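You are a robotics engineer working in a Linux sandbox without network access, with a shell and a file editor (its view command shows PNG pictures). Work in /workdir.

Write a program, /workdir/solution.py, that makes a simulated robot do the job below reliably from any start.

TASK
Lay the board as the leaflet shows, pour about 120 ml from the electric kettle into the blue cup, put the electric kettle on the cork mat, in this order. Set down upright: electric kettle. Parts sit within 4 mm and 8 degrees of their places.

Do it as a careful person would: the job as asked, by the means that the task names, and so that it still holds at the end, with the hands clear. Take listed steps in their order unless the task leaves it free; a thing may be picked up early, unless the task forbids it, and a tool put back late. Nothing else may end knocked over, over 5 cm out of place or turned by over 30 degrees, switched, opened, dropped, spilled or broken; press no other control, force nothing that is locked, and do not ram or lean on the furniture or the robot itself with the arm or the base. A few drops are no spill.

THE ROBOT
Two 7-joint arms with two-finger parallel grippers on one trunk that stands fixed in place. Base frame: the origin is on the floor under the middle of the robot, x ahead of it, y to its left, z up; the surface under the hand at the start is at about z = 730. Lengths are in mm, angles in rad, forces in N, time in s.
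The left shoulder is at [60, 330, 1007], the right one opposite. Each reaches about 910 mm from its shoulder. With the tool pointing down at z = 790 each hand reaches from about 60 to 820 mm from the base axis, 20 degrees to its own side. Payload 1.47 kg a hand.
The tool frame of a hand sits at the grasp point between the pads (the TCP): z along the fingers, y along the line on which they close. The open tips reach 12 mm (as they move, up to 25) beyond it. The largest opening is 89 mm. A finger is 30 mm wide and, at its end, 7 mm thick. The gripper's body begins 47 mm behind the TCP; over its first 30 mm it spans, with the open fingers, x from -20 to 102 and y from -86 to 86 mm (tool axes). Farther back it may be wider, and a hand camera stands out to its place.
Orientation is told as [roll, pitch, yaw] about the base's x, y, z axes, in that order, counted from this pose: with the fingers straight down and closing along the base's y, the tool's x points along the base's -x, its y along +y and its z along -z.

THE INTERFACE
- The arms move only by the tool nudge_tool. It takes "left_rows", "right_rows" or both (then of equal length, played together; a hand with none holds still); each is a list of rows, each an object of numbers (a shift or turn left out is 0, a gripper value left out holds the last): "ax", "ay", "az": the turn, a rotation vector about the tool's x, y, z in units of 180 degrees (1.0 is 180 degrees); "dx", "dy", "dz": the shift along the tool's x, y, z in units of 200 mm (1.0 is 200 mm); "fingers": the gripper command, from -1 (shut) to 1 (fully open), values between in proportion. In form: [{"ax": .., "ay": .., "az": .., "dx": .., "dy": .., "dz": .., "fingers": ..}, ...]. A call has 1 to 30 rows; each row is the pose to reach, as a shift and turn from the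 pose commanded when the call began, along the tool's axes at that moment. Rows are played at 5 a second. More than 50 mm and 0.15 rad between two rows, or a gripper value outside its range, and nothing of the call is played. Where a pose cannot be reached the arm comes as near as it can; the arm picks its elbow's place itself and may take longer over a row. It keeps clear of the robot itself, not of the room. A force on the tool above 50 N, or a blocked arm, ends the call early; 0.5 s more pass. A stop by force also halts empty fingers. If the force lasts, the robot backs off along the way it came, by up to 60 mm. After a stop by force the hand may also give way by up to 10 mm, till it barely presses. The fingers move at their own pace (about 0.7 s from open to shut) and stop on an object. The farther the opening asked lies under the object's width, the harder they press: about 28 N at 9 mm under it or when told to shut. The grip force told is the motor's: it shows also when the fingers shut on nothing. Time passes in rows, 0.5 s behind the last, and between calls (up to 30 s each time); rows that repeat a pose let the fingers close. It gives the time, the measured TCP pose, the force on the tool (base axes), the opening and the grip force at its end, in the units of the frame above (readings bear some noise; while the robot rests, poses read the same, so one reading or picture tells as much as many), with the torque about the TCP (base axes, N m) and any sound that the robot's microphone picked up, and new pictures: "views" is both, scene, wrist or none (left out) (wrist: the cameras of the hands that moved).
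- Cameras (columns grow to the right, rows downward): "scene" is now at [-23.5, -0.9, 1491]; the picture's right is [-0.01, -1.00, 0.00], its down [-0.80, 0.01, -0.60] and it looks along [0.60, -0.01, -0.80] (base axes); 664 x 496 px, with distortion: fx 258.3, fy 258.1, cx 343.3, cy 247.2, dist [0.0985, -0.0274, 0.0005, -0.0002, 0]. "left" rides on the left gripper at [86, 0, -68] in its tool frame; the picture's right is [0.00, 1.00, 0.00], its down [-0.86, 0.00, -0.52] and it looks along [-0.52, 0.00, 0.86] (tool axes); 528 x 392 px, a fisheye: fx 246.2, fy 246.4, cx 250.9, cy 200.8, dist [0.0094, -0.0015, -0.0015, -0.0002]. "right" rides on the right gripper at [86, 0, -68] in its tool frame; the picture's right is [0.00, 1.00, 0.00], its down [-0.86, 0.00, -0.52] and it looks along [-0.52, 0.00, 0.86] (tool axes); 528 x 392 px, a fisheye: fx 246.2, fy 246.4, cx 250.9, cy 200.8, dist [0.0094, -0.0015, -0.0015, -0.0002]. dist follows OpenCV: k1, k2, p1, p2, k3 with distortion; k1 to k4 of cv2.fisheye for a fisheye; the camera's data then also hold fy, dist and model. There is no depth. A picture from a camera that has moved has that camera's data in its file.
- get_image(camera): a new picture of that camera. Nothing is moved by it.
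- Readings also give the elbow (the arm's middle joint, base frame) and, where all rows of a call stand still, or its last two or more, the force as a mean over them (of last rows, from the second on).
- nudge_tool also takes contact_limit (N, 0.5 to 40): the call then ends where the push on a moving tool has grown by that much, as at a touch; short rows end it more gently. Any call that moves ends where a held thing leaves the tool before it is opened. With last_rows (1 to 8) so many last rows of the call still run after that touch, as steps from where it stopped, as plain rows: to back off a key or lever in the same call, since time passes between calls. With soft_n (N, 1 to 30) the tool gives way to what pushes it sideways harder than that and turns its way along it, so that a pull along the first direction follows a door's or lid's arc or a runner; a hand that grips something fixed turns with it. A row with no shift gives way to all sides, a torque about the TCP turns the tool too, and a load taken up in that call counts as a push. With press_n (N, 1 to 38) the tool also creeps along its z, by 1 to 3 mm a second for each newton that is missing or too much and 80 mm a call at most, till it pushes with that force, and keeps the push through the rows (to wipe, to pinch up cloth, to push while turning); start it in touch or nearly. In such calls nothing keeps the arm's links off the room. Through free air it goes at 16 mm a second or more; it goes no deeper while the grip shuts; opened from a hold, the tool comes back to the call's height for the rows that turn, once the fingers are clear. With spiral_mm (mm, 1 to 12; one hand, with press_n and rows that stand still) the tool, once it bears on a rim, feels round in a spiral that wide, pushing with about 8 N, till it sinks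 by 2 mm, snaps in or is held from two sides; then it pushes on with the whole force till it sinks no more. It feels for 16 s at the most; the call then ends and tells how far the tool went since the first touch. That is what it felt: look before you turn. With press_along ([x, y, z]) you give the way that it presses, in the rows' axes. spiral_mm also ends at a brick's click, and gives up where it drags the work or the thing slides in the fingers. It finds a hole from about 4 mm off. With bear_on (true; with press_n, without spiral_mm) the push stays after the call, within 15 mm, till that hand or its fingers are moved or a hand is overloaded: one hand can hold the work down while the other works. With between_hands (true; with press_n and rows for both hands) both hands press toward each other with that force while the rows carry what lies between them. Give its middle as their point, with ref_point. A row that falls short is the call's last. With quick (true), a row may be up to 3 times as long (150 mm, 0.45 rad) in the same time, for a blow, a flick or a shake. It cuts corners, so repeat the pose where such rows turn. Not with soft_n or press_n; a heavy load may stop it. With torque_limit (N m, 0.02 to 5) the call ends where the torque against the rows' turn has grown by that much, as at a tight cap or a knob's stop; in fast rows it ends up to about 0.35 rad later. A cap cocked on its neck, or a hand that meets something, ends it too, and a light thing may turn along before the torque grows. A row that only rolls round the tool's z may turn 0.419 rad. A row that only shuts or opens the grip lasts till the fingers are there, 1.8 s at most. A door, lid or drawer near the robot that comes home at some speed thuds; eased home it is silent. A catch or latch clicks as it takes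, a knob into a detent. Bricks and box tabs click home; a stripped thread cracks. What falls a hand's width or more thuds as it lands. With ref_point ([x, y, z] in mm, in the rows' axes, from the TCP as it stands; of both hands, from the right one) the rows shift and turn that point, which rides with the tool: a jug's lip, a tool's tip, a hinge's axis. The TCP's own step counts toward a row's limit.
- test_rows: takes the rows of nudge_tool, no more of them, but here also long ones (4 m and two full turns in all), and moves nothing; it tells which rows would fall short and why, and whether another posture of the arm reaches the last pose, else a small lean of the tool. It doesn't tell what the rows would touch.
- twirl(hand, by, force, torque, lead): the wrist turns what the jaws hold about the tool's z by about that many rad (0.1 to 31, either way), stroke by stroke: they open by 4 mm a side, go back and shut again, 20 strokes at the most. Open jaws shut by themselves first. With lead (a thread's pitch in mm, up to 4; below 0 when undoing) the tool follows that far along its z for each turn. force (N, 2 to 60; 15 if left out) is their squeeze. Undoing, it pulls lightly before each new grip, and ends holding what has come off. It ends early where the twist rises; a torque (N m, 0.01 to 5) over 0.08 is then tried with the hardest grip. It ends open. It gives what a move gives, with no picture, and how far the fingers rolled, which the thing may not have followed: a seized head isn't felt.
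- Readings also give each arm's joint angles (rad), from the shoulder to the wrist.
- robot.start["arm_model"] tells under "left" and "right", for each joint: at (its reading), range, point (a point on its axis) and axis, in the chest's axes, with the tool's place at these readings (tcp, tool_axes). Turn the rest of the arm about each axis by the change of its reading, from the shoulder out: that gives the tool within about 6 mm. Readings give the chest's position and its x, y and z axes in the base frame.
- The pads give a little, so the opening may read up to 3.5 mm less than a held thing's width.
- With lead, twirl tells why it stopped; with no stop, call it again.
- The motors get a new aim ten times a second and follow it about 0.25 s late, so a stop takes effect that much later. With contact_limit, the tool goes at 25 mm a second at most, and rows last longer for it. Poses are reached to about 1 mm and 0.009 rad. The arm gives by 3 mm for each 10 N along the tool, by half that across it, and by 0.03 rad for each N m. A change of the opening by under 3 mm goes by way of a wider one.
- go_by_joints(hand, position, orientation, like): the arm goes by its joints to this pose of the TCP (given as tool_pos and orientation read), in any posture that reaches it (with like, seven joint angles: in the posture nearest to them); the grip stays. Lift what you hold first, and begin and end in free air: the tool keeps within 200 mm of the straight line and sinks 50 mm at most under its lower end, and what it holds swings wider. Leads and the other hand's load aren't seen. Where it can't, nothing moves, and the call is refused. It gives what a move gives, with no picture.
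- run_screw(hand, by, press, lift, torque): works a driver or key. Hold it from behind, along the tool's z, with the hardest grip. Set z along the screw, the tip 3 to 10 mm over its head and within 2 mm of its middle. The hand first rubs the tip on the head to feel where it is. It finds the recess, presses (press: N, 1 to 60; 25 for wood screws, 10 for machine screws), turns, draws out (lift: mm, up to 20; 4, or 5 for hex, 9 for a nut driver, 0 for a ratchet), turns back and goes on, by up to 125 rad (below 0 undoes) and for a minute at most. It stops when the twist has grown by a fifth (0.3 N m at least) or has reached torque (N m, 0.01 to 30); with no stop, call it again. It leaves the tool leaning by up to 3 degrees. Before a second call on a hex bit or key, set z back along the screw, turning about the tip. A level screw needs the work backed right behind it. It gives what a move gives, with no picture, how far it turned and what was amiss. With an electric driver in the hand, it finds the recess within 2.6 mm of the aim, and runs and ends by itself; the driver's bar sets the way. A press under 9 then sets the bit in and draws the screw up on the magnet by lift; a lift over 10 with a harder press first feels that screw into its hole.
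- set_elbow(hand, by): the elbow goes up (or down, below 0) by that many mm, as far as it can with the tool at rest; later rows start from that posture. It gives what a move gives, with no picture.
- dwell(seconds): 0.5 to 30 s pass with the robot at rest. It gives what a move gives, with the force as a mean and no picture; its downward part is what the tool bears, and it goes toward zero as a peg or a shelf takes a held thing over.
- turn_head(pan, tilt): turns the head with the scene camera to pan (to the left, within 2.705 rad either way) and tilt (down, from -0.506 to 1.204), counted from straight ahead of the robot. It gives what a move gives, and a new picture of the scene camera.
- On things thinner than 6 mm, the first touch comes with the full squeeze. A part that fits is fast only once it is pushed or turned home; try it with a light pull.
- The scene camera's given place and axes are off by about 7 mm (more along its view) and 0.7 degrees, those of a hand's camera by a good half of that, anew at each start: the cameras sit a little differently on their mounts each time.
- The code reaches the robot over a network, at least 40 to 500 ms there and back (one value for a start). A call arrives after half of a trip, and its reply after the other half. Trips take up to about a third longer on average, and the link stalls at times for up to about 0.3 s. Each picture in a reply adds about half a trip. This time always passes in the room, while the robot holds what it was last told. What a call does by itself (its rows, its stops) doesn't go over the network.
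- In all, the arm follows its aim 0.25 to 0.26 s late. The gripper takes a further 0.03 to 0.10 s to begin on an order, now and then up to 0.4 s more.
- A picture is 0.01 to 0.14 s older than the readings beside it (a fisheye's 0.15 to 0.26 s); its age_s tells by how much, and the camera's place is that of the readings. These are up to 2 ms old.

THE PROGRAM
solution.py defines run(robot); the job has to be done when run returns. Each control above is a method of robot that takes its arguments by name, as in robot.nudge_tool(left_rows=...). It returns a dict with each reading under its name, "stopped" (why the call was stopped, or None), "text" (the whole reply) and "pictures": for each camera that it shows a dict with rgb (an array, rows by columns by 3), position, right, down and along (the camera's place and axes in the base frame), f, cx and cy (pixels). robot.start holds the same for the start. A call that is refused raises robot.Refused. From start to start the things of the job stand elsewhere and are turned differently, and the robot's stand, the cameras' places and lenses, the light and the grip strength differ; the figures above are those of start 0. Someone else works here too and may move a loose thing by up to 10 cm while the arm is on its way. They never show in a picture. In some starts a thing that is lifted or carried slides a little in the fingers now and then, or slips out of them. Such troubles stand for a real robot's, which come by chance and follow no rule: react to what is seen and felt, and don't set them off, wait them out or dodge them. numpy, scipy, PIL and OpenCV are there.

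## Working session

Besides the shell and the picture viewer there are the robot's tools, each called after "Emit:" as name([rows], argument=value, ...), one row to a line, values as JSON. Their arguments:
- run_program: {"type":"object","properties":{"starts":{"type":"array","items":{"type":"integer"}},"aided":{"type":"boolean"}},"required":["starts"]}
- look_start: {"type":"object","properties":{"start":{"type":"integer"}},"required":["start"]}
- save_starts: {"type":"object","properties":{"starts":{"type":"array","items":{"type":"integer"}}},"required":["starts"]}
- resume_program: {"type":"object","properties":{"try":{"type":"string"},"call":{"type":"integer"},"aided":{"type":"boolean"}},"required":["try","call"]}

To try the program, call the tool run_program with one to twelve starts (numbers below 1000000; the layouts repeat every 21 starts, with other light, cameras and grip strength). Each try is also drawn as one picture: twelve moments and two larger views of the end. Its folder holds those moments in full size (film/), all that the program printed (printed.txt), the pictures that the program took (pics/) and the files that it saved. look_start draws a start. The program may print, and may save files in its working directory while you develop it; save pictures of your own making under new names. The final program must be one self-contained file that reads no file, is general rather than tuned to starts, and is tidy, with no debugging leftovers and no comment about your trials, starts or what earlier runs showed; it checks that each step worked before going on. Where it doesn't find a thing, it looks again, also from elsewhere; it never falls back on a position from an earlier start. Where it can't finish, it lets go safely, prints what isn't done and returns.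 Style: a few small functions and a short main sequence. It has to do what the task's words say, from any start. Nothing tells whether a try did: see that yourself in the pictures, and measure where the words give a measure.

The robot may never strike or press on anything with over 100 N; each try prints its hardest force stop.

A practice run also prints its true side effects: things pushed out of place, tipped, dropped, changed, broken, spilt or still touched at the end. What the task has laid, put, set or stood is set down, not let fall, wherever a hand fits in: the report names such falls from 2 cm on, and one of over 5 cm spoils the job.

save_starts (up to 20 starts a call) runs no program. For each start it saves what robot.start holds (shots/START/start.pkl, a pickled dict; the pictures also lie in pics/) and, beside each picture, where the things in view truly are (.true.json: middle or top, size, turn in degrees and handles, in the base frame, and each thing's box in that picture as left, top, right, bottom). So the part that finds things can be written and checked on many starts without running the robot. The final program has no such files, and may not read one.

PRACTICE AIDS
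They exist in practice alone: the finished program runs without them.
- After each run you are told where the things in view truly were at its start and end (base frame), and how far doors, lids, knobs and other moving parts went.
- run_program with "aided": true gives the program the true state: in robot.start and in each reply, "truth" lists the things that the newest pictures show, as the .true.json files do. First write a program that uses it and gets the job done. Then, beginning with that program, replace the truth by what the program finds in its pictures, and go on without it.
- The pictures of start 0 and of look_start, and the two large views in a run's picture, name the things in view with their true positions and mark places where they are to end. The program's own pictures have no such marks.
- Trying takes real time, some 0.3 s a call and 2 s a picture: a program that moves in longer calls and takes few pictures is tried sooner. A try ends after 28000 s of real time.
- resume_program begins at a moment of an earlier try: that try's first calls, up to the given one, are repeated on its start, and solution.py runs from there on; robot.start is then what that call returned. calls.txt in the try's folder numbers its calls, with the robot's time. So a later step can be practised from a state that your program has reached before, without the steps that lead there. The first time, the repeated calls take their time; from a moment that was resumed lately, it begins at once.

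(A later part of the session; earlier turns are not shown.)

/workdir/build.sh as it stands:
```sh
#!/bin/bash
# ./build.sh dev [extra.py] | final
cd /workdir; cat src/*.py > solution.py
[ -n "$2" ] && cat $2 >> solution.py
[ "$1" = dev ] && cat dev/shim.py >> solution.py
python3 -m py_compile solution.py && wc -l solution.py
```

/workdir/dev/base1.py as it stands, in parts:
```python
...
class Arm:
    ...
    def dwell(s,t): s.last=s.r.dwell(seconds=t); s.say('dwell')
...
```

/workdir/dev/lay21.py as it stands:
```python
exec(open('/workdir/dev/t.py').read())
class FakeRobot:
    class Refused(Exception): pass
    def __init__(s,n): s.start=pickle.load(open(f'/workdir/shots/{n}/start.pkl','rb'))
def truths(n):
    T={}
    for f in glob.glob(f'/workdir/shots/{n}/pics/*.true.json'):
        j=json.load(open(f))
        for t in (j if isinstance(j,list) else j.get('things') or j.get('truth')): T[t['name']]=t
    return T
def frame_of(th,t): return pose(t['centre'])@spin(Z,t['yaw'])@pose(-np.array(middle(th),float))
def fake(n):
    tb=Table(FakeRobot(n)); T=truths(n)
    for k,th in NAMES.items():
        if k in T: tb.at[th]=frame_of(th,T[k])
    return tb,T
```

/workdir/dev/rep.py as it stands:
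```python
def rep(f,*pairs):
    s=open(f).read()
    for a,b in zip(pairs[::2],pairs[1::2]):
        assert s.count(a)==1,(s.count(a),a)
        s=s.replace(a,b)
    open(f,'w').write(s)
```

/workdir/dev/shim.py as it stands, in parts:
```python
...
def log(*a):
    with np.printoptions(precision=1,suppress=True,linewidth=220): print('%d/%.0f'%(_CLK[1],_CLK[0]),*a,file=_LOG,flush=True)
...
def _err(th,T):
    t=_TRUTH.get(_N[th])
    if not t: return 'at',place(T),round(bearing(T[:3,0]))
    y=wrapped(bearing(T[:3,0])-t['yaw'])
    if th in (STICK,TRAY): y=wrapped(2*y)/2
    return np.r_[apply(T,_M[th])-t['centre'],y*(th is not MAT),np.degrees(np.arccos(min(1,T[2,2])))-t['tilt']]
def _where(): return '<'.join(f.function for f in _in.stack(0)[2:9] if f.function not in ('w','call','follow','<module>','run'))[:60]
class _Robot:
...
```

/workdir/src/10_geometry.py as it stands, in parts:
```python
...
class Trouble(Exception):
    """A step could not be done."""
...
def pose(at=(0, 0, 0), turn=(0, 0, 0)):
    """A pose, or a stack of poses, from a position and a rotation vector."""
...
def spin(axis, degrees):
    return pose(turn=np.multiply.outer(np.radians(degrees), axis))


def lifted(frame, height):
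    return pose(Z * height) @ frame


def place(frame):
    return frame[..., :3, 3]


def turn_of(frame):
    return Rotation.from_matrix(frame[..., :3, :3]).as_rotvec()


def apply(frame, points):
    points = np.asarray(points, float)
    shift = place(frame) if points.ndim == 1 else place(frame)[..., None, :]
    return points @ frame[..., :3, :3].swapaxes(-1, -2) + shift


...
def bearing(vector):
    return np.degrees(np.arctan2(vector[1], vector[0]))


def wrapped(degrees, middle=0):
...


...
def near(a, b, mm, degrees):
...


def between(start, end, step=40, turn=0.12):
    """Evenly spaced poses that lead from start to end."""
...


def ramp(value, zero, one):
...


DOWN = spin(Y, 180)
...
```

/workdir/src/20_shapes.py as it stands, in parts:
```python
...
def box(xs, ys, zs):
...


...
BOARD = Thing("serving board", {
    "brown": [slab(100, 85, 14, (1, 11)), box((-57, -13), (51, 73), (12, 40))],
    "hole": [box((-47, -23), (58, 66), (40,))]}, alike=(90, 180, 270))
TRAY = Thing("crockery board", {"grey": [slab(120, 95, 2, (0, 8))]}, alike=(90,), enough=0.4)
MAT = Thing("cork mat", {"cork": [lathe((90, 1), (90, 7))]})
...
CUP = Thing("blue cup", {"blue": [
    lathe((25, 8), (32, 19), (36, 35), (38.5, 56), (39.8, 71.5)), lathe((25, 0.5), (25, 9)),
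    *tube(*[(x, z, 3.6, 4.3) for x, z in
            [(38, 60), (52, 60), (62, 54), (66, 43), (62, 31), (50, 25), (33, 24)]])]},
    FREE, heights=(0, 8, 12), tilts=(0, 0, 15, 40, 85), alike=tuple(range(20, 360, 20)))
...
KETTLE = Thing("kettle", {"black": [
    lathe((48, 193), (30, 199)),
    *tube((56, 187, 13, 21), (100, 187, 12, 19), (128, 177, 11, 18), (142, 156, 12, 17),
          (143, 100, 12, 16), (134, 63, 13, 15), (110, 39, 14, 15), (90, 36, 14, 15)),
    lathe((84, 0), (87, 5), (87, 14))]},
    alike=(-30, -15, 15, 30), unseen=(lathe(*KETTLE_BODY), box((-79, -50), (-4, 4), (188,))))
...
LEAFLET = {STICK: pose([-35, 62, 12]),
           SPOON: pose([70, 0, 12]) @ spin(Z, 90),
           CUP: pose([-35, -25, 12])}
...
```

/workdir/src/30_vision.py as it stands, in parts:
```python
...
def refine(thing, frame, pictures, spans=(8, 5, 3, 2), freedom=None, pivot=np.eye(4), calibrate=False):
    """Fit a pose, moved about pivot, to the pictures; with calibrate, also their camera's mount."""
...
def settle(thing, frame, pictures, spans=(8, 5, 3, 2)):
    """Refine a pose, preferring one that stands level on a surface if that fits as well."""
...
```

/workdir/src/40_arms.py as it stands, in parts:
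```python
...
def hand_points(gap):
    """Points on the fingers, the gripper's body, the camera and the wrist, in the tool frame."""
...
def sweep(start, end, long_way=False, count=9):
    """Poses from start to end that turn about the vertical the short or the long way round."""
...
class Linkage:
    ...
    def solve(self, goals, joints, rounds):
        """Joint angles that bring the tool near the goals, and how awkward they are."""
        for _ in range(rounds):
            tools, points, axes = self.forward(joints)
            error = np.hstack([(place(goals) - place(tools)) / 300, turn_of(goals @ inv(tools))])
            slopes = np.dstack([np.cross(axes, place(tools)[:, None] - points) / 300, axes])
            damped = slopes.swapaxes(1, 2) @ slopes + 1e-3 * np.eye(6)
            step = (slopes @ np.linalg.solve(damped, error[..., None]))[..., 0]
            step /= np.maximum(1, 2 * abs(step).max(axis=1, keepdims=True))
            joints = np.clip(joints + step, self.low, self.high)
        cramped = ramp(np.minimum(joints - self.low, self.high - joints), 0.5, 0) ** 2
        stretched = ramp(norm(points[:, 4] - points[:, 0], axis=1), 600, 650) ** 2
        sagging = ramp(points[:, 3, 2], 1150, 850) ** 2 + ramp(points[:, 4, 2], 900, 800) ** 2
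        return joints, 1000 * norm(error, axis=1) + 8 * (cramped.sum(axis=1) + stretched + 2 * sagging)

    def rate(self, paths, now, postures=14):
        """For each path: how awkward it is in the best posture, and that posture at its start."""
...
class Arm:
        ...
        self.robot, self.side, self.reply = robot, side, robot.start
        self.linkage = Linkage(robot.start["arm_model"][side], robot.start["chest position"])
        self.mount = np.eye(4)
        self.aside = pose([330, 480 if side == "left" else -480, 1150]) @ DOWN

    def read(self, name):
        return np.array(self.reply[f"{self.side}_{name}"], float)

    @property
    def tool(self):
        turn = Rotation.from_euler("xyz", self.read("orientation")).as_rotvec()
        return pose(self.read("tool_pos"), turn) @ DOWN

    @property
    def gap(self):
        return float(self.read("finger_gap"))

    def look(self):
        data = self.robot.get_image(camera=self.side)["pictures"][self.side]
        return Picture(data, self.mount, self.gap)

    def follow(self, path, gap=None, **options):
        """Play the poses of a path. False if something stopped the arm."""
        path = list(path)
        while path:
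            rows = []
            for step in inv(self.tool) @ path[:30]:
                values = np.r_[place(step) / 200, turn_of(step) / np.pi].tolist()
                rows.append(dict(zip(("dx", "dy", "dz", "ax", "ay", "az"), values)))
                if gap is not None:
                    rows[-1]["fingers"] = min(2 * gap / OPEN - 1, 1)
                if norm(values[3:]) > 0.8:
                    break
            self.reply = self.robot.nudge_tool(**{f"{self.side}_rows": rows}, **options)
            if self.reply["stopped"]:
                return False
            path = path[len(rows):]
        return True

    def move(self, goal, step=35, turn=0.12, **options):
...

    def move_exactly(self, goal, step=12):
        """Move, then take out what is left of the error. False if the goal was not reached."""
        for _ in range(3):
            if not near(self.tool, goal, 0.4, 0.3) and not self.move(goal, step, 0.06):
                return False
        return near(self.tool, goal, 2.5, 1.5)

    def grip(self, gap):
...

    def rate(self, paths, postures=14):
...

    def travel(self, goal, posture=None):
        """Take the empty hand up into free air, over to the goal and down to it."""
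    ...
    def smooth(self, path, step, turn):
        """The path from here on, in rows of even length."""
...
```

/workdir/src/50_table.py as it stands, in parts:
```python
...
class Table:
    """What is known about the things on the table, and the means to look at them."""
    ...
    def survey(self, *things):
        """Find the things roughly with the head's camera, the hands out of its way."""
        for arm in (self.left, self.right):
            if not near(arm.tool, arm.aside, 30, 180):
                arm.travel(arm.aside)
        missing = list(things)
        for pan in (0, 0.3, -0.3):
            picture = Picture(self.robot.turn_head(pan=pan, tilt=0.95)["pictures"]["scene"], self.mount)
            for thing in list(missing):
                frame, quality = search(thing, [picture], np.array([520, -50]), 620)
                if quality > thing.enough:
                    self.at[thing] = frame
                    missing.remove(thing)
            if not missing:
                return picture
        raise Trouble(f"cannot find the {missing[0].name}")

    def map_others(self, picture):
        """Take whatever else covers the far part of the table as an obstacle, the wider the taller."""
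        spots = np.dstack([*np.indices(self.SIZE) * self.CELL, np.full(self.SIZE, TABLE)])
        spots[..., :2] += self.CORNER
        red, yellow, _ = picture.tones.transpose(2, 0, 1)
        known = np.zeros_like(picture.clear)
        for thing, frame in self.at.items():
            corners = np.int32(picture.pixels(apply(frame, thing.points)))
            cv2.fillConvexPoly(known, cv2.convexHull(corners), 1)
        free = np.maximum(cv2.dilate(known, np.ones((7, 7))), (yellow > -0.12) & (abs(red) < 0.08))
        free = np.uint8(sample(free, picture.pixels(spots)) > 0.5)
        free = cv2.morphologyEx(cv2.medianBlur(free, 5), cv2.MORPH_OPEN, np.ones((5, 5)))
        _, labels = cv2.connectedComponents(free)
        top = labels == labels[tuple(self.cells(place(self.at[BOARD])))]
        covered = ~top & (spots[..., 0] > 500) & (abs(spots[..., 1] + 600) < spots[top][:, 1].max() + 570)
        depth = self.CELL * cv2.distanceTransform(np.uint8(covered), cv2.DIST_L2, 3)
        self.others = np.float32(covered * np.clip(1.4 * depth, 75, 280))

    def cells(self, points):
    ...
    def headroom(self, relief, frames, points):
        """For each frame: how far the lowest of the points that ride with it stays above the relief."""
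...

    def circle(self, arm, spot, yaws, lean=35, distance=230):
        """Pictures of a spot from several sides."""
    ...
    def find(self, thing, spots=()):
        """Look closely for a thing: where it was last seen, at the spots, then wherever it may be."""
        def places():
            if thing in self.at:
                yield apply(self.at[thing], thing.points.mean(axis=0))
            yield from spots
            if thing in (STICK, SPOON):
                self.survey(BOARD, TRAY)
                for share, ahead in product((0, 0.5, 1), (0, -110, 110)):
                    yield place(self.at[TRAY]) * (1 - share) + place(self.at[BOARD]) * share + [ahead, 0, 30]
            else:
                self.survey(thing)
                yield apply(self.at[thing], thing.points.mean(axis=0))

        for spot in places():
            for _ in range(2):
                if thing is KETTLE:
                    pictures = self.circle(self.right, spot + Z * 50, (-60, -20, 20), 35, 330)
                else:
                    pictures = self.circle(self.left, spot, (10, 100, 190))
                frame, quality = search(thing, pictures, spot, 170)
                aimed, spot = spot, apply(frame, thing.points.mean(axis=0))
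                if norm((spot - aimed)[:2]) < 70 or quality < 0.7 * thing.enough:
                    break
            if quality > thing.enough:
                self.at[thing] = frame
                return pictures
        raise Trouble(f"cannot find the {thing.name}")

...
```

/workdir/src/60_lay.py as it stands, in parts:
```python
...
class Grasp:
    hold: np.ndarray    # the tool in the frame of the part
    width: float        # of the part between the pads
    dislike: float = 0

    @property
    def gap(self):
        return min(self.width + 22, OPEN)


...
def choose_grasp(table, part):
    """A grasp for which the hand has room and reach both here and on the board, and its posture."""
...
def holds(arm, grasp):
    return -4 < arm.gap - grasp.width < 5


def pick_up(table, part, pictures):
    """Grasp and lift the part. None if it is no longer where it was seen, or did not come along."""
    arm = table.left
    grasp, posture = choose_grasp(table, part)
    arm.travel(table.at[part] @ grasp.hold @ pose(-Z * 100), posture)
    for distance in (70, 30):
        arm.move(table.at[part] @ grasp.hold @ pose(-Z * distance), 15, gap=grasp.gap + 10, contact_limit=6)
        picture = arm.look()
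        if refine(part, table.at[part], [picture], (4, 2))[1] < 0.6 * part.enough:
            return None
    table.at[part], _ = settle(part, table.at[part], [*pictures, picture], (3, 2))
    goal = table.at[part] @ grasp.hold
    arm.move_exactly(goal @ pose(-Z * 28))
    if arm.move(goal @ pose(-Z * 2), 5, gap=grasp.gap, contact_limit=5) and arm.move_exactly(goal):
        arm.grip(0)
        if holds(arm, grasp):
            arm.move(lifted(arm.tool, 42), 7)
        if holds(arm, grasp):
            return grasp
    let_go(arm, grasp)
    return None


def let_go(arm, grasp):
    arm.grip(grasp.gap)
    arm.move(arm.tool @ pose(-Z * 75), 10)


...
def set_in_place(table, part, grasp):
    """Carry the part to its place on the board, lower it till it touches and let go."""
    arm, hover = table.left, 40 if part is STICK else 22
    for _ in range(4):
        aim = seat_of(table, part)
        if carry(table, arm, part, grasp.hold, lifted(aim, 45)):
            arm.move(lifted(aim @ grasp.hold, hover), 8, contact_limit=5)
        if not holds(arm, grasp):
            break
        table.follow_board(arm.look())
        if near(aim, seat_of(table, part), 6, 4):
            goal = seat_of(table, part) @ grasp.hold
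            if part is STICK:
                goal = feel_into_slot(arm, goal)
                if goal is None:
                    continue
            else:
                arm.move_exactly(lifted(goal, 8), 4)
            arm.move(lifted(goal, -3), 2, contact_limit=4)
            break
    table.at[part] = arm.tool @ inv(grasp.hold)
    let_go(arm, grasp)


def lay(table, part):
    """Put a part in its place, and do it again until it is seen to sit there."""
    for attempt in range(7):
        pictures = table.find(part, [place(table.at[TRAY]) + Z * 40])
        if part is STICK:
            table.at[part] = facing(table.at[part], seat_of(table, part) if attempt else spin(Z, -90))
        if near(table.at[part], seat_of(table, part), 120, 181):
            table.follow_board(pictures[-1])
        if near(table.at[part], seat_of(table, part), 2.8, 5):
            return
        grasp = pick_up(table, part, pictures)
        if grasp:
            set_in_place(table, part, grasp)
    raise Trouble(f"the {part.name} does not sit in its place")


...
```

View /tmp/a.png

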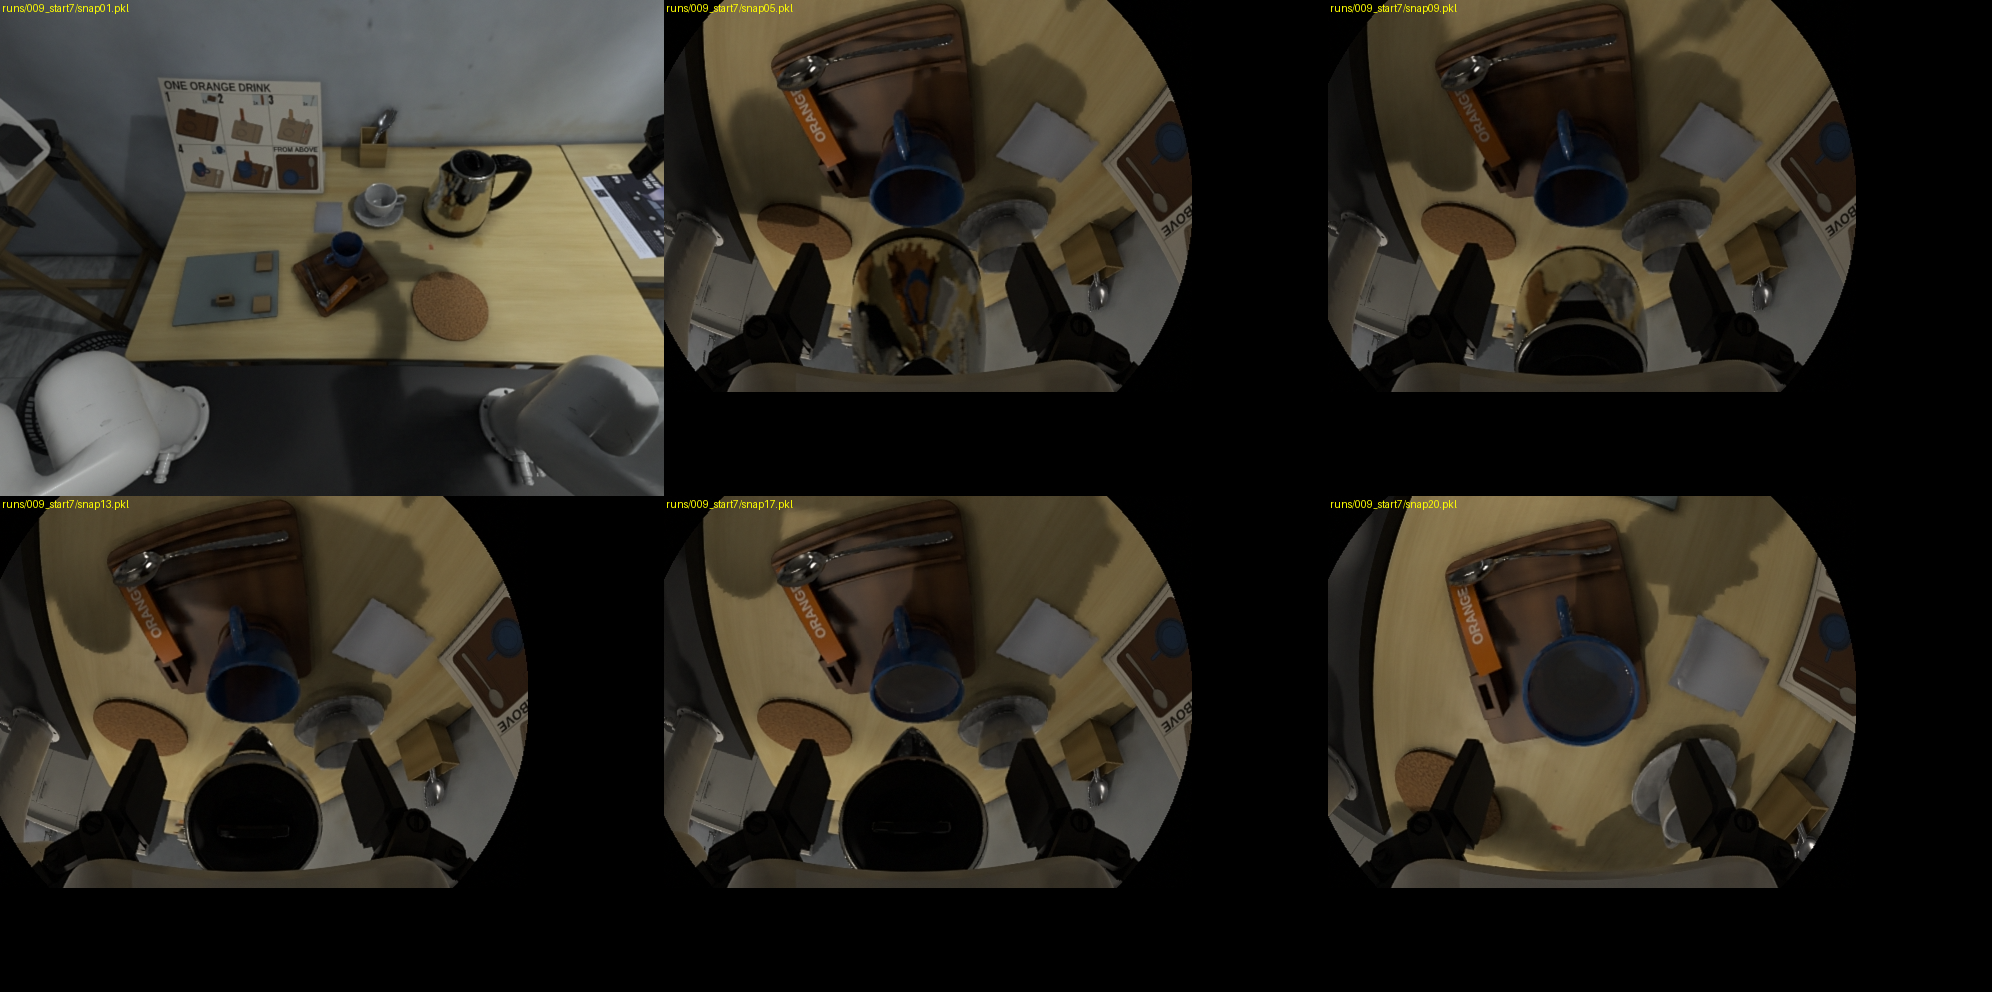

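```bash
cd /workdir
python3 - <<'E'
exec(open('/workdir/dev/rep.py').read())
rep('/workdir/dev/shim.py',"('w','call','follow','<module>','run')","('w','call','follow','<module>','run','_run_code','_run_module_as_main','move')")
E
cat > /tmp/x.py <<'E'

def run(robot):
    table = Table(robot); a=table.left
    log(a.linkage.low*10,a.linkage.high*10)
    a.travel(pose([420,150,900])@spin(Z,100)@DOWN)
    C=a.tool
    def go(d,t=(0,0,0),n=1,hold=0):
        nonlocal C
        rows=[dict(zip(("dx","dy","dz","ax","ay","az"),(np.r_[np.array(d)/200,np.array(t)/180]*min(1,(i+1)/n)).tolist())) for i in range(n+hold)]
        a.reply=robot.nudge_tool(left_rows=rows); C=C@pose(d,np.radians(t)); e=inv(C)@a.tool
        log('E',d,t,n,hold,np.round(place(e),2).tolist(),np.degrees(turn_of(e)).round(2).tolist())
    for d in [(0,0,1)]*4+[(0,0,-1)]*4+[(0,0,.2)]*4+[(0,0,-.2)]*3+[(1,0,0),(-1,0,0)]*2+[(0,0,5)]*3+[(0,0,-5)]*3: go(d)
    for d in [(0,0,30),(0,0,-30)]*2: go(d,n=3)
    for d in [(0,0,30),(0,0,-30)]*2: go(d,n=3,hold=4)
    for t in [(0,0,.3)]*3+[(0,0,-.3)]*3+[(.3,0,0)]*3+[(-.3,0,0)]*3: go((0,0,0),t)
E
./build.sh dev /tmp/x.py; cat > lg.sh <<'E'
#!/bin/bash
# lg.sh run-glob [grep-pattern]
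for R in /workdir/runs/$1; do echo "== $(basename $R)"; grep -v '^[0-9/]* \. ' $R/log.txt | grep -E "${2:-.}" | cut -c1-${3:-170}; done
E
chmod +x lg.sh
```

```text
956 solution.py
```

Emit:
run_program(starts=[1], aided=true)

```text
start 1: the program ran to its end; ended at 53 s after 47 calls; force stops 0; side effects: none; picture: runs/011_start1/film.png
truly, at the start (base frame, mm): serving board middle [448.0, 48.0, 750.0], turned -88.0 degrees; drink stick middle [343.0, 316.0, 790.0], turned -90.0 degrees; long teaspoon middle [394.0, 231.0, 757.0], turned 0.0 degrees; blue cup middle [547.0, 304.0, 766.0], turned -91.0 degrees; electric kettle middle [672.0, -479.0, 831.0], turned -119.0 degrees; cork mat middle [379.0, -207.0, 734.0], turned 73.0 degrees; crockery board middle [393.0, 316.0, 748.0], turned -90.0 degrees; cup middle [664.0, -117.0, 767.0], turned -86.0 degrees
truly, at the end (base frame, mm): serving board middle [448.0, 48.0, 750.0], turned -88.0 degrees; drink stick middle [343.0, 316.0, 790.0], turned -90.0 degrees; long teaspoon middle [394.0, 231.0, 757.0], turned 0.0 degrees; blue cup middle [547.0, 304.0, 766.0], turned -91.0 degrees; electric kettle middle [672.0, -479.0, 831.0], turned -119.0 degrees; cork mat middle [379.0, -207.0, 734.0], turned 73.0 degrees; crockery board middle [393.0, 316.0, 748.0], turned -90.0 degrees; silver sachet middle [637.0, 48.0, 733.0]; cup middle [664.0, -117.0, 767.0], turned -86.0 degrees; saucer middle [663.0, -100.0, 741.0], turned -90.0 degrees; serving leaflet middle [796.0, 271.0, 863.0], turned -86.0 degrees
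```

```bash
cd /workdir && ./lg.sh '011*'
```

```text
== 011_start1
0/0 [-30.5 -20.2 -30.5  -0.5 -30.5 -16.6 -30.5] [30.5 20.6 30.5 31.6 30.5 31.1 30.5]
3/5 E (0, 0, 1) (0, 0, 0) 1 0 [0.18, 0.13, -1.3] [0.0, 0.11, -0.0]
4/6 E (0, 0, 1) (0, 0, 0) 1 0 [0.23, -0.16, -1.0] [0.0, 0.11, -0.0]
5/7 E (0, 0, 1) (0, 0, 0) 1 0 [0.33, -0.14, -0.8] [0.0, 0.11, -0.0]
6/8 E (0, 0, 1) (0, 0, 0) 1 0 [0.33, 1.08, -1.0] [0.0, 0.11, -0.0]
7/8 E (0, 0, -1) (0, 0, 0) 1 0 [0.37, -0.34, -1.3] [0.0, 0.11, -0.0]
8/9 E (0, 0, -1) (0, 0, 0) 1 0 [0.08, 0.12, -1.3] [0.0, 0.11, -0.0]
9/10 E (0, 0, -1) (0, 0, 0) 1 0 [-0.15, 0.28, -1.5] [0.0, 0.11, -0.0]
10/11 E (0, 0, -1) (0, 0, 0) 1 0 [0.08, 0.11, -1.5] [0.0, 0.11, -0.0]
11/12 E (0, 0, 0.2) (0, 0, 0) 1 0 [0.08, 0.11, -1.6] [0.0, 0.11, -0.0]
12/13 E (0, 0, 0.2) (0, 0, 0) 1 0 [0.08, 0.11, -1.8] [0.0, 0.11, -0.0]
13/14 E (0, 0, 0.2) (0, 0, 0) 1 0 [0.08, 0.11, -2.0] [0.0, 0.11, -0.0]
14/15 E (0, 0, 0.2) (0, 0, 0) 1 0 [0.93, 0.46, -2.0] [0.0, 0.11, -0.0]
15/16 E (0, 0, -0.2) (0, 0, 0) 1 0 [0.98, 0.17, -1.0] [0.0, 0.11, -0.0]
16/17 E (0, 0, -0.2) (0, 0, 0) 1 0 [1.1, 0.09, -1.7] [0.0, 0.11, -0.0]
17/18 E (0, 0, -0.2) (0, 0, 0) 1 0 [1.1, 0.09, -1.5] [0.0, 0.11, -0.0]
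18/19 E (1, 0, 0) (0, 0, 0) 1 0 [1.46, 1.03, -1.51] [0.0, 0.11, -0.0]
19/20 E (-1, 0, 0) (0, 0, 0) 1 0 [1.62, 0.58, -1.5] [0.0, 0.11, -0.0]
20/21 E (1, 0, 0) (0, 0, 0) 1 0 [1.47, 0.94, -1.51] [0.0, 0.11, -0.0]
21/22 E (-1, 0, 0) (0, 0, 0) 1 0 [1.31, 0.63, -1.5] [0.0, 0.11, -0.0]
22/23 E (0, 0, 5) (0, 0, 0) 1 0 [1.65, 0.5, -1.2] [-0.0, 0.0, 0.0]
23/24 E (0, 0, 5) (0, 0, 0) 1 0 [1.72, 0.72, -1.3] [0.0, 0.11, -0.0]
24/25 E (0, 0, 5) (0, 0, 0) 1 0 [0.84, 0.58, -1.8] [0.0, 0.11, -0.0]
25/26 E (0, 0, -5) (0, 0, 0) 1 0 [1.73, 0.11, -1.1] [0.0, 0.11, -0.0]
26/26 E (0, 0, -5) (0, 0, 0) 1 0 [1.37, 0.35, -1.1] [0.0, 0.11, -0.0]
27/27 E (0, 0, -5) (0, 0, 0) 1 0 [1.25, 0.42, -0.9] [0.0, 0.11, -0.0]
28/29 E (0, 0, 30) (0, 0, 0) 3 0 [0.6, 0.46, -0.9] [-0.0, 0.0, 0.0]
29/30 E (0, 0, -30) (0, 0, 0) 3 0 [0.11, 0.52, -1.8] [0.0, 0.11, -0.0]
30/31 E (0, 0, 30) (0, 0, 0) 3 0 [-0.45, 0.07, -2.0] [-0.0, 0.0, 0.0]
31/33 E (0, 0, -30) (0, 0, 0) 3 0 [0.37, 0.77, -1.3] [0.06, 0.11, -0.0]
32/35 E (0, 0, 30) (0, 0, 0) 3 4 [0.71, 0.98, -1.2] [0.0, 0.11, -0.0]
33/37 E (0, 0, -30) (0, 0, 0) 3 4 [-0.32, 0.65, -2.1] [0.0, 0.11, -0.0]
34/39 E (0, 0, 30) (0, 0, 0) 3 4 [0.5, 0.44, -1.2] [0.0, 0.11, -0.0]
35/41 E (0, 0, -30) (0, 0, 0) 3 4 [0.68, 1.33, -1.0] [0.0, 0.11, -0.0]
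36/42 E (0, 0, 0) (0, 0, 0.3) 1 0 [0.69, 1.33, -1.0] [0.0, 0.11, -0.3]
37/43 E (0, 0, 0) (0, 0, 0.3) 1 0 [0.86, 0.34, -0.6] [0.0, 0.12, -0.14]
38/44 E (0, 0, 0) (0, 0, 0.3) 1 0 [0.86, 0.34, -0.7] [0.0, 0.12, 0.07]
39/45 E (0, 0, 0) (0, 0, -0.3) 1 0 [0.95, 0.36, -0.7] [0.0, 0.12, -0.14]
40/46 E (0, 0, 0) (0, 0, -0.3) 1 0 [0.95, 0.36, -0.7] [0.0, 0.12, 0.16]
41/47 E (0, 0, 0) (0, 0, -0.3) 1 0 [0.95, 0.37, -0.7] [-0.0, 0.11, -0.06]
42/48 E (0, 0, 0) (0.3, 0, 0) 1 0 [0.93, 0.46, -0.81] [0.16, 0.23, -0.06]
43/49 E (0, 0, 0) (0.3, 0, 0) 1 0 [0.93, 0.46, -0.71] [-0.14, 0.23, -0.06]
44/50 E (0, 0, 0) (0.3, 0, 0) 1 0 [0.76, 1.43, -1.43] [0.07, 0.23, -0.06]
45/51 E (0, 0, 0) (-0.3, 0, 0) 1 0 [0.81, 1.14, -1.62] [0.37, 0.23, -0.06]
46/52 E (0, 0, 0) (-0.3, 0, 0) 1 0 [0.93, 1.07, -1.41] [0.16, 0.17, -0.06]
47/52 E (0, 0, 0) (-0.3, 0, 0) 1 0 [0.68, 1.33, -1.2] [-0.0, 0.11, -0.06]
47/52 =FINAL drink stick [ 165.7 -230.9    4.5    2.     0. ]
47/52 =FINAL teaspoon [  56.4 -253.    -7.7    2.     0. ]
47/52 =FINAL blue cup [-124.7 -236.9   12.     3.     0. ]
47/52 =real time 39 cpu 1
```

```bash
cd /workdir
python3 - <<'E'
exec(open('/workdir/dev/rep.py').read())
rep('src/40_arms.py',
'''        """Play the poses of a path. False if something stopped the arm."""''',
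'''        """Play the poses of a path. False if the arm was stopped or fell short."""''',
'''            if self.reply["stopped"]:
                return False''',
'''            if self.reply["stopped"] or not near(self.tool, path[len(rows) - 1], 25, 4):
                return False''',
'''            rows = []
            for step in inv(self.tool) @ path[:30]:''',
'''            rows, path[:1] = [], between(self.tool, path[0], 48, 0.145)
            for step in inv(self.tool) @ path[:30]:''',
"near(self.tool, goal, 0.4, 0.3)","near(self.tool, goal, 0.8, 0.6)",
'''    def look(self):''','''    @property
    def busy(self):
        return self.read("finger_force") > 5

    def look(self):''')
rep('src/50_table.py',
"if not near(arm.tool, arm.aside, 30, 180):","if not (arm.busy or near(arm.tool, arm.aside, 30, 181)):",
'''        covered = ~top & (spots[..., 0] > 500) & (abs(spots[..., 1] + 600) < spots[top][:, 1].max() + 570)
        depth = self.CELL * cv2.distanceTransform(np.uint8(covered), cv2.DIST_L2, 3)
        self.others = np.float32(covered * np.clip(1.4 * depth, 75, 280))
''','''        ahead, leftward = spots[..., 0], spots[..., 1]
        covered = ~top & (ahead > 500) & (leftward > -650) & (leftward < leftward[top].max() - 30)
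        depth = self.CELL * cv2.distanceTransform(np.uint8(covered), cv2.DIST_L2, 3)
        self.others = np.float32(covered * np.clip(1.4 * depth, 75, 280))
        far_edge = np.median((ahead * top).max(axis=0)[abs(leftward[0] + 300) < 400])
        self.others[ahead > far_edge] = 1000
''',
"pictures = self.circle(self.right, spot + Z * 50, (-60, -20, 20), 35, 330)","pictures = self.circle(self.right, spot, (-50, -10, 30), 50, 370)")
E
cat > src/70_kettle.py <<'E'
# ---------------------------------------------------------------- taking the kettle

SPOUT = np.array([-79, 0, 188])
HANDLE_GRASPS = [Grasp(pose([143, 0, 105]) @ spin(Z, -90) @ spin(Y, 90 - pitch) @ DOWN, 28, pitch / 10)
                 for pitch in (15, 25)]
TOP_GRASPS = [Grasp(pose([115, 0, 192]) @ pose(turn=np.radians(lean)) @ spin(Z, flip) @ DOWN, 42, norm(lean) / 15)
              for lean in box((-28, -14, 0, 14, 28), (-45, -35, -20, 0, 20), (0,)) for flip in (0, 180)]
TOP_GRASPS = [grasp for grasp in TOP_GRASPS if apply(grasp.hold, box((-20, 102), (-16, 16), (-47,)))[:, 2].min() > 210]


def pouring(cup, heading, tilt):
    """The kettle with its spout over the cup, the handle toward heading."""
    return pose(cup + Z * 97) @ spin(Z, heading) @ pose(X * 12) @ spin(Y, -np.asarray(tilt)) @ pose(-SPOUT)


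def pour_headings(table, hold, lead=(), postures=1):
    """The best direction for the handle while pouring, and the posture to begin the lead poses in."""
    cup, relief = place(table.at[CUP]), table.relief(without=[KETTLE, CUP], margin=15)
    points = np.vstack([KETTLE.points, apply(hold, hand_points(30))])
    headings, paths, crowding = np.arange(-150, 1, 10), [], []
    for heading in headings:
        kettles = pouring(cup, heading, [0, 45, 70, 90])
        crowding.append(20 * ramp(table.headroom(relief, kettles[2], points), 12, -40) ** 0.5)
        kettles[:2, 2, 3] += (200, 100)
        paths.append([*lead, *sweep([table.right.tool, *lead][-1], kettles[0] @ hold, count=5), *kettles @ hold])
    costs, starts = table.right.rate(paths, postures)
    best = np.argmin(costs + crowding + abs(headings + 80) / 30)
    log('  headings', costs, np.array(crowding), headings[best])
    return headings[best], starts[best]


def handle_grasp(table):
    """The grasp through the handle, if the hand can get there as the kettle stands."""
    relief = table.relief(without=[KETTLE], margin=15)
    tools = [table.at[KETTLE] @ grasp.hold for grasp in HANDLE_GRASPS]
    leads = np.array([[tool @ pose(-Z * 100), tool, lifted(tool, 120)] for tool in tools])
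    costs = table.right.rate(leads)[0] + [grasp.dislike for grasp in HANDLE_GRASPS]
    costs[table.headroom(relief, leads, hand_points(60)).min(axis=1) < 0] = np.inf
    best = np.argmin(costs)
    log('  handle costs', costs)
    if costs[best] > Arm.TOO_AWKWARD:
        return None, None
    return HANDLE_GRASPS[best], pour_headings(table, HANDLE_GRASPS[best].hold, leads[best], 14)[1]


def turning(table):
    """A grasp on top of the handle, its posture and a stroke that turns the handle to the robot's right."""
    def stroke(degrees):
        return table.at[KETTLE] @ pose(-X * 30) @ spin(Z, np.linspace(0, degrees, 10)) @ pose(X * 30)

    def crowding(degrees):
        return ramp(table.headroom(relief, stroke(degrees), KETTLE.points), -1, -5).mean()

    relief = table.relief(without=[KETTLE], margin=10)
    heading = bearing(table.at[KETTLE][:3, 0]) - bearing(place(table.at[KETTLE]) - table.right.linkage.points[0])
    needed = min(((-105 - heading) % 360, (-80 - heading) % -360), key=lambda way: abs(way - 30) + 500 * crowding(way))
    options = list(product(TOP_GRASPS, needed * np.array([1, 0.7, 0.45, 0.25])))
    paths = np.array([stroke(degrees) @ grasp.hold for grasp, degrees in options])
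    costs, postures = table.right.rate(np.hstack([paths[:, :1] @ pose(-Z * 60), paths[:, ::3]]), 8)
    costs += [grasp.dislike + abs(needed - degrees) / 10 for grasp, degrees in options]
    costs[table.headroom(relief, paths, hand_points(70)).min(axis=1) < 0] += 100
    best = np.argmin(costs)
    log('  turning', needed, options[best][1], costs[best], options[best][0].hold[:3, 2], options[best][0].hold[0, 0], crowding(needed))
    return options[best][0], postures[best], paths[best]


E
cat > /tmp/a.py <<'E'
exec(open('/workdir/dev/lay21.py').read())
def log(*a):
    if 'turning' in a[0] or 'handle' in a[0]: print(*[np.round(x,1) if not isinstance(x,str) else x for x in a])
    else: print(a[0],a[1].round().astype(int),a[2].round().astype(int),a[3])
for n in range(21):
    tb,T=fake(n); tb.others[190:]=1000
    for p,s in LEAFLET.items(): tb.at[p]=tb.at[BOARD]@s
    t0=time.time()
    for i in range(5):
        k=tb.at[KETTLE]; print(n,place(k)[:2].round(),round(bearing(k[:3,0])),round(time.time()-t0))
        g,q=handle_grasp(tb)
        if g: break
        g,q,path=turning(tb); tb.at[KETTLE]=path[-1]@inv(g.hold)
E
python3 /tmp/a.py | grep -v 'handle costs'
```

```text
0 [ 694. -491.] -6 0
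  turning -88.3 -88.3 2.7 [ 0.6  0.  -0.8] 0.8 0.0
0 [ 662. -518.] -94 0
  headings [223 125  18  13  13   9   9   9   6   6   6   6   6   6   6   6] [16 16 16 14  5  0  0  0  0  0  0  0  0  0  0  0] -70
1 [ 690. -447.] -119 0
  headings [12 12 12 12  8  7  5  3  2  1  1  1  1  1  8 36] [ 0  0  0  0  0  0  0  0  0  0  0 11 14 16 16 16] -60
2 [ 661. -437.] -50 0
  headings [152 107 101 115 100  55  14   8   9   8   5   3   3   3   4   4] [16 16 16 16 16 16 14  0  0  0  0  0  0  0  0  0] -40
3 [ 800. -385.] 105 0
  turning 145.7 102.0 6.2 [-0.3 -0.2 -0.9] -0.9 0.0
3 [ 781. -428.] -153 0
  headings [  1   1   1   2   2   2   2  11  15  13  11  11  17 109 771 366] [16 15  5  0  0  0  0  0  0  0  0  0  0  0  0  0] -90
4 [ 670. -463.] -4 0
  turning -88.3 -88.3 1.8 [ 0.3  0.  -0.9] 0.9 0.0
4 [ 638. -491.] -92 0
  headings [ 7  7  7 30  7  6  6  4  3  1  1  3  1  1  1  1] [ 0  0  0 14 15 16 16 16 16 15 14  5  0  0  0  0] -30
5 [ 776. -359.] -101 0
  headings [4 4 5 4 7 8 5 4 3 2 2 2 1 2 2 3] [ 0 13 15 16 16 16 16 16 14  0  0  0  0  0  0  0] -60
6 [ 753. -433.] 70 0
  turning 176.5 123.6 7.4 [ 0.  -0.5 -0.9] -1.0 0.0
6 [ 713. -469.] -166 0
  headings [   2    1    1    1    1    2    2    1    7    7    7    7    7    7 1053  276] [ 0  0  5 14 16 16 16 16 16 15 14  0  0  0  0  0] -140
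7 [ 598. -313.] -85 0
  headings [741 359 148   7   5   6   6   4   3   2   3   2   2   2   2   2] [16 16 16 15 14  0  0  0  0  0  0  0  0  0  0  0] -60
8 [ 714. -357.] 71 0
  turning 181.7 127.2 6.6 [ 0.  -0.2 -1. ] -1.0 0.0
8 [ 676. -394.] -162 0
  headings [ 20   1   1   1   1   1   1   1   2  20  20  20  20  20 470 268] [ 0  0  0  0 14 16 16 16 16 16 15 11  0  0  0  0] -120
9 [ 626. -391.] 29 0
  turning -115.1 -115.1 1.5 [ 0.3  0.  -0.9] 0.9 0.0
9 [ 602. -435.] -86 0
  headings [884 460 304 214 138  33  14  10   7   7   8   7   7   7   7  13] [ 0  0  0  0  0 14 16 16 16 16 16 16 14  0  0  0] -20
10 [ 691. -394.] -87 0
  headings [5 5 5 7 7 5 6 5 3 1 1 2 2 1 2 3] [ 0  0  0  0  0  0  0  0  0  0  0 13 15 16 16 16] -60
11 [ 627. -491.] -89 0
  headings [323 239 580 463 548 374  68  15   8   8   6   6   6   6   6   6] [ 0  0  0  0  0  0  0  0  0  0 13 15 16 16 16 16] -70
12 [ 686. -364.] 73 0
  turning 178.9 178.9 2.1 [ 0.  -0.2 -1. ] -1.0 0.0
12 [ 668. -421.] -108 0
  headings [12 11 11 11  7  3  2  2  2  2  2  2  2  2  3  4] [ 0  0  5 14 16 16 16 16 16 15 14  0  0  0  0  0] -40
13 [ 750. -200.] -96 0
  headings [4 3 3 3 3 4 3 3 3 2 2 2 2 2 2 3] [15 16 16 16 16 16 14  0  0  0  0  0  0  0  0  0] -60
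14 [ 768. -410.] -39 0
  turning -47.5 -47.5 3.0 [ 0.6  0.2 -0.8] 0.8 0.0
14 [ 746. -421.] -86 0
  headings [108  80 130  51 104  34  10   6   6   6   6   6   6   6   6   8] [0 0 0 0 0 0 0 0 0 0 0 0 0 0 0 0] -70
15 [ 726. -397.] -88 0
  headings [673 478  18 228 191 326 428 173  18   8   7   6   6   6   6   6] [0 0 0 0 0 0 0 0 0 0 0 0 0 0 0 0] -40
16 [ 752. -289.] 76 0
  turning 182.4 127.7 7.6 [ 0.  -0.5 -0.9] -1.0 0.0
16 [ 717. -331.] -156 0
  headings [1 1 1 1 2 6 8 7 6 9 9 9 9 9 9 9] [0 0 0 0 0 0 0 0 0 0 0 0 0 0 0 0] -120
17 [ 757. -463.] 13 0
  turning -103.8 -103.8 4.5 [ 0.7  0.  -0.7] 0.7 0.0
17 [ 728. -500.] -91 0
  headings [476  15 550 541 325 188 165  15   8   8   8   8   8   8   8  11] [0 0 0 0 0 0 0 0 0 0 0 0 0 0 0 0] -60
18 [ 780. -325.] 42 0
  turning 213.4 96.0 14.7 [ 0.6 -0.2 -0.8] 0.8 0.0
18 [ 735. -325.] 138 0
  turning 117.4 117.4 1.8 [-0.3  0.2 -0.9] -0.9 0.0
18 [ 750. -375.] -105 1
  headings [84 84 84 84 47  4  2  1  1  1  1  1  1  1 26 26] [ 0  0  0  5 15 16 16 16 16 16 15 13  0  0  0  0] -30
19 [ 724. -453.] 108 0
  turning 136.5 136.5 1.5 [ 0.  0. -1.] -1.0 0.0
19 [ 721. -508.] -115 0
  headings [  8   8   8  35 165 110  15  17   8   6   4   4   4   3   2   2] [ 0  0  0  0  0  0  0  0  0  0  0  0  0 13 15 16] -40
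20 [ 702. -294.] 70 0
  turning 188.2 188.2 3.5 [ 0.  -0.2 -1. ] -1.0 0.0
20 [ 685. -352.] -102 0
  headings [7 7 7 7 7 3 3 3 5 2 2 2 2 2 6 5] [0 0 0 0 0 0 0 0 0 0 0 0 0 0 0 0] -60
```

```bash
cd /workdir && python3 - <<'E'
exec(open('/workdir/dev/rep.py').read())
rep('src/40_arms.py',
'''        stretched = ramp(norm(points[:, 4] - points[:, 0], axis=1), 600, 650) ** 2
''','''        span = norm(points[:, 4] - points[:, 0], axis=1)
        stretched = ramp(span, 600, 650) ** 2 + 2 * ramp(span, 350, 150) ** 2
''')
s=open('src/60_lay.py').read()
a=s.index('def pick_up'); b=s.index('def let_go')
s=s[:a]+'''def seize(table, arm, thing, grasp, posture, pictures):
    """Close the hand on a thing. False if it is no longer where it was seen, or not between the pads."""
    arm.travel(table.at[thing] @ grasp.hold @ pose(-Z * 100), posture)
    for distance in (80, 55 if thing is KETTLE else 30):
        arm.move(table.at[thing] @ grasp.hold @ pose(-Z * distance), 15, gap=grasp.gap + 10, contact_limit=6)
        picture = arm.look()
        if refine(thing, table.at[thing], [picture], (4, 2))[1] < 0.6 * thing.enough and thing is not KETTLE:
            arm.move(arm.tool @ pose(-Z * 40))
            return False
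    if thing is not KETTLE:
        table.at[thing], _ = settle(thing, table.at[thing], [*pictures, picture], (3, 2))
    goal = table.at[thing] @ grasp.hold
    arm.move_exactly(goal @ pose(-Z * (distance - 2)))
    if arm.move(goal @ pose(-Z * 2), 5, gap=grasp.gap, contact_limit=5) and arm.move_exactly(goal):
        arm.grip(0)
        if holds(arm, grasp):
            return True
    let_go(arm, grasp)
    return False


'''+s[b:]
open('src/60_lay.py','w').write(s)
rep('src/60_lay.py',
'''        grasp = pick_up(table, part, pictures)
        if grasp:
''','''        grasp, posture = choose_grasp(table, part)
        if seize(table, table.left, part, grasp, posture, pictures):
''',
'''    for _ in range(4):
        aim = seat_of''','''    arm.move(lifted(arm.tool, 42), 7)
    for _ in range(4):
        aim = seat_of''',
"return -4 < arm.gap - grasp.width < 5","return abs(arm.gap - grasp.width) < grasp.play",
"    dislike: float = 0\n","    dislike: float = 0\n    play: float = 4.5   # how far the opening may differ from the width while it is held\n")
rep('src/70_kettle.py',"28, pitch / 10)","28, pitch / 10, 15)","42, norm(lean) / 15)","42, norm(lean) / 15, 15)",
'''    if costs[best] > Arm.TOO_AWKWARD:''','''    if costs[best] > Arm.TOO_AWKWARD or abs(handle_heading(table) + 88) > 45:''',
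'''    heading = bearing(table.at[KETTLE][:3, 0]) - bearing(place(table.at[KETTLE]) - table.right.linkage.points[0])
''','''    heading = handle_heading(table)
''',
'''def handle_grasp(table):''','''def handle_heading(table):
    """Where the kettle's handle points, counted from straight away from the right shoulder."""
    kettle = table.at[KETTLE]
    return wrapped(bearing(kettle[:3, 0]) - bearing(place(kettle) - table.right.linkage.points[0]))


def handle_grasp(table):''')
E
cat >> src/70_kettle.py <<'E'
def take_kettle(table):
    """Lift the kettle by its handle, after turning it on the table if need be."""
    arm = table.right
    for _ in range(8):
        pictures = table.find(KETTLE)
        grasp, posture = handle_grasp(table)
        if grasp is None:
            grasp, posture, stroke = turning(table)
            if seize(table, arm, KETTLE, grasp, posture, pictures):
                arm.follow(arm.smooth(stroke, 6, 0.06), contact_limit=20)
                table.at[KETTLE] = arm.tool @ inv(grasp.hold)
                let_go(arm, grasp)
        elif seize(table, arm, KETTLE, grasp, posture, pictures):
            arm.move(lifted(arm.tool, 50), 4)
            arm.move(lifted(arm.tool, 50), 8)
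            return grasp
    raise Trouble("cannot get hold of the kettle")


E
cat > /tmp/x.py <<'E'

def run(robot):
    table = Table(robot)
    table.map_others(table.survey(BOARD, TRAY, CUP, MAT, KETTLE))
    for p,s in LEAFLET.items(): table.at[p]=table.at[BOARD]@s
    g=take_kettle(table); a=table.right
    a.look(); log('weight',np.mean([robot.dwell(seconds=.5)['right_force'] for _ in range(10)],0),_TRUTH['electric kettle'],_err(KETTLE,a.tool@inv(g.hold)))
    log(robot.test_rows(right_rows=[dict(dz=-.5),dict(dz=-2.5)]))
    a.move(lifted(a.tool,-100),5,contact_limit=14); a.look(); let_go(a,g); a.look()
E
./build.sh dev /tmp/x.py
```

```text
1049 solution.py
```

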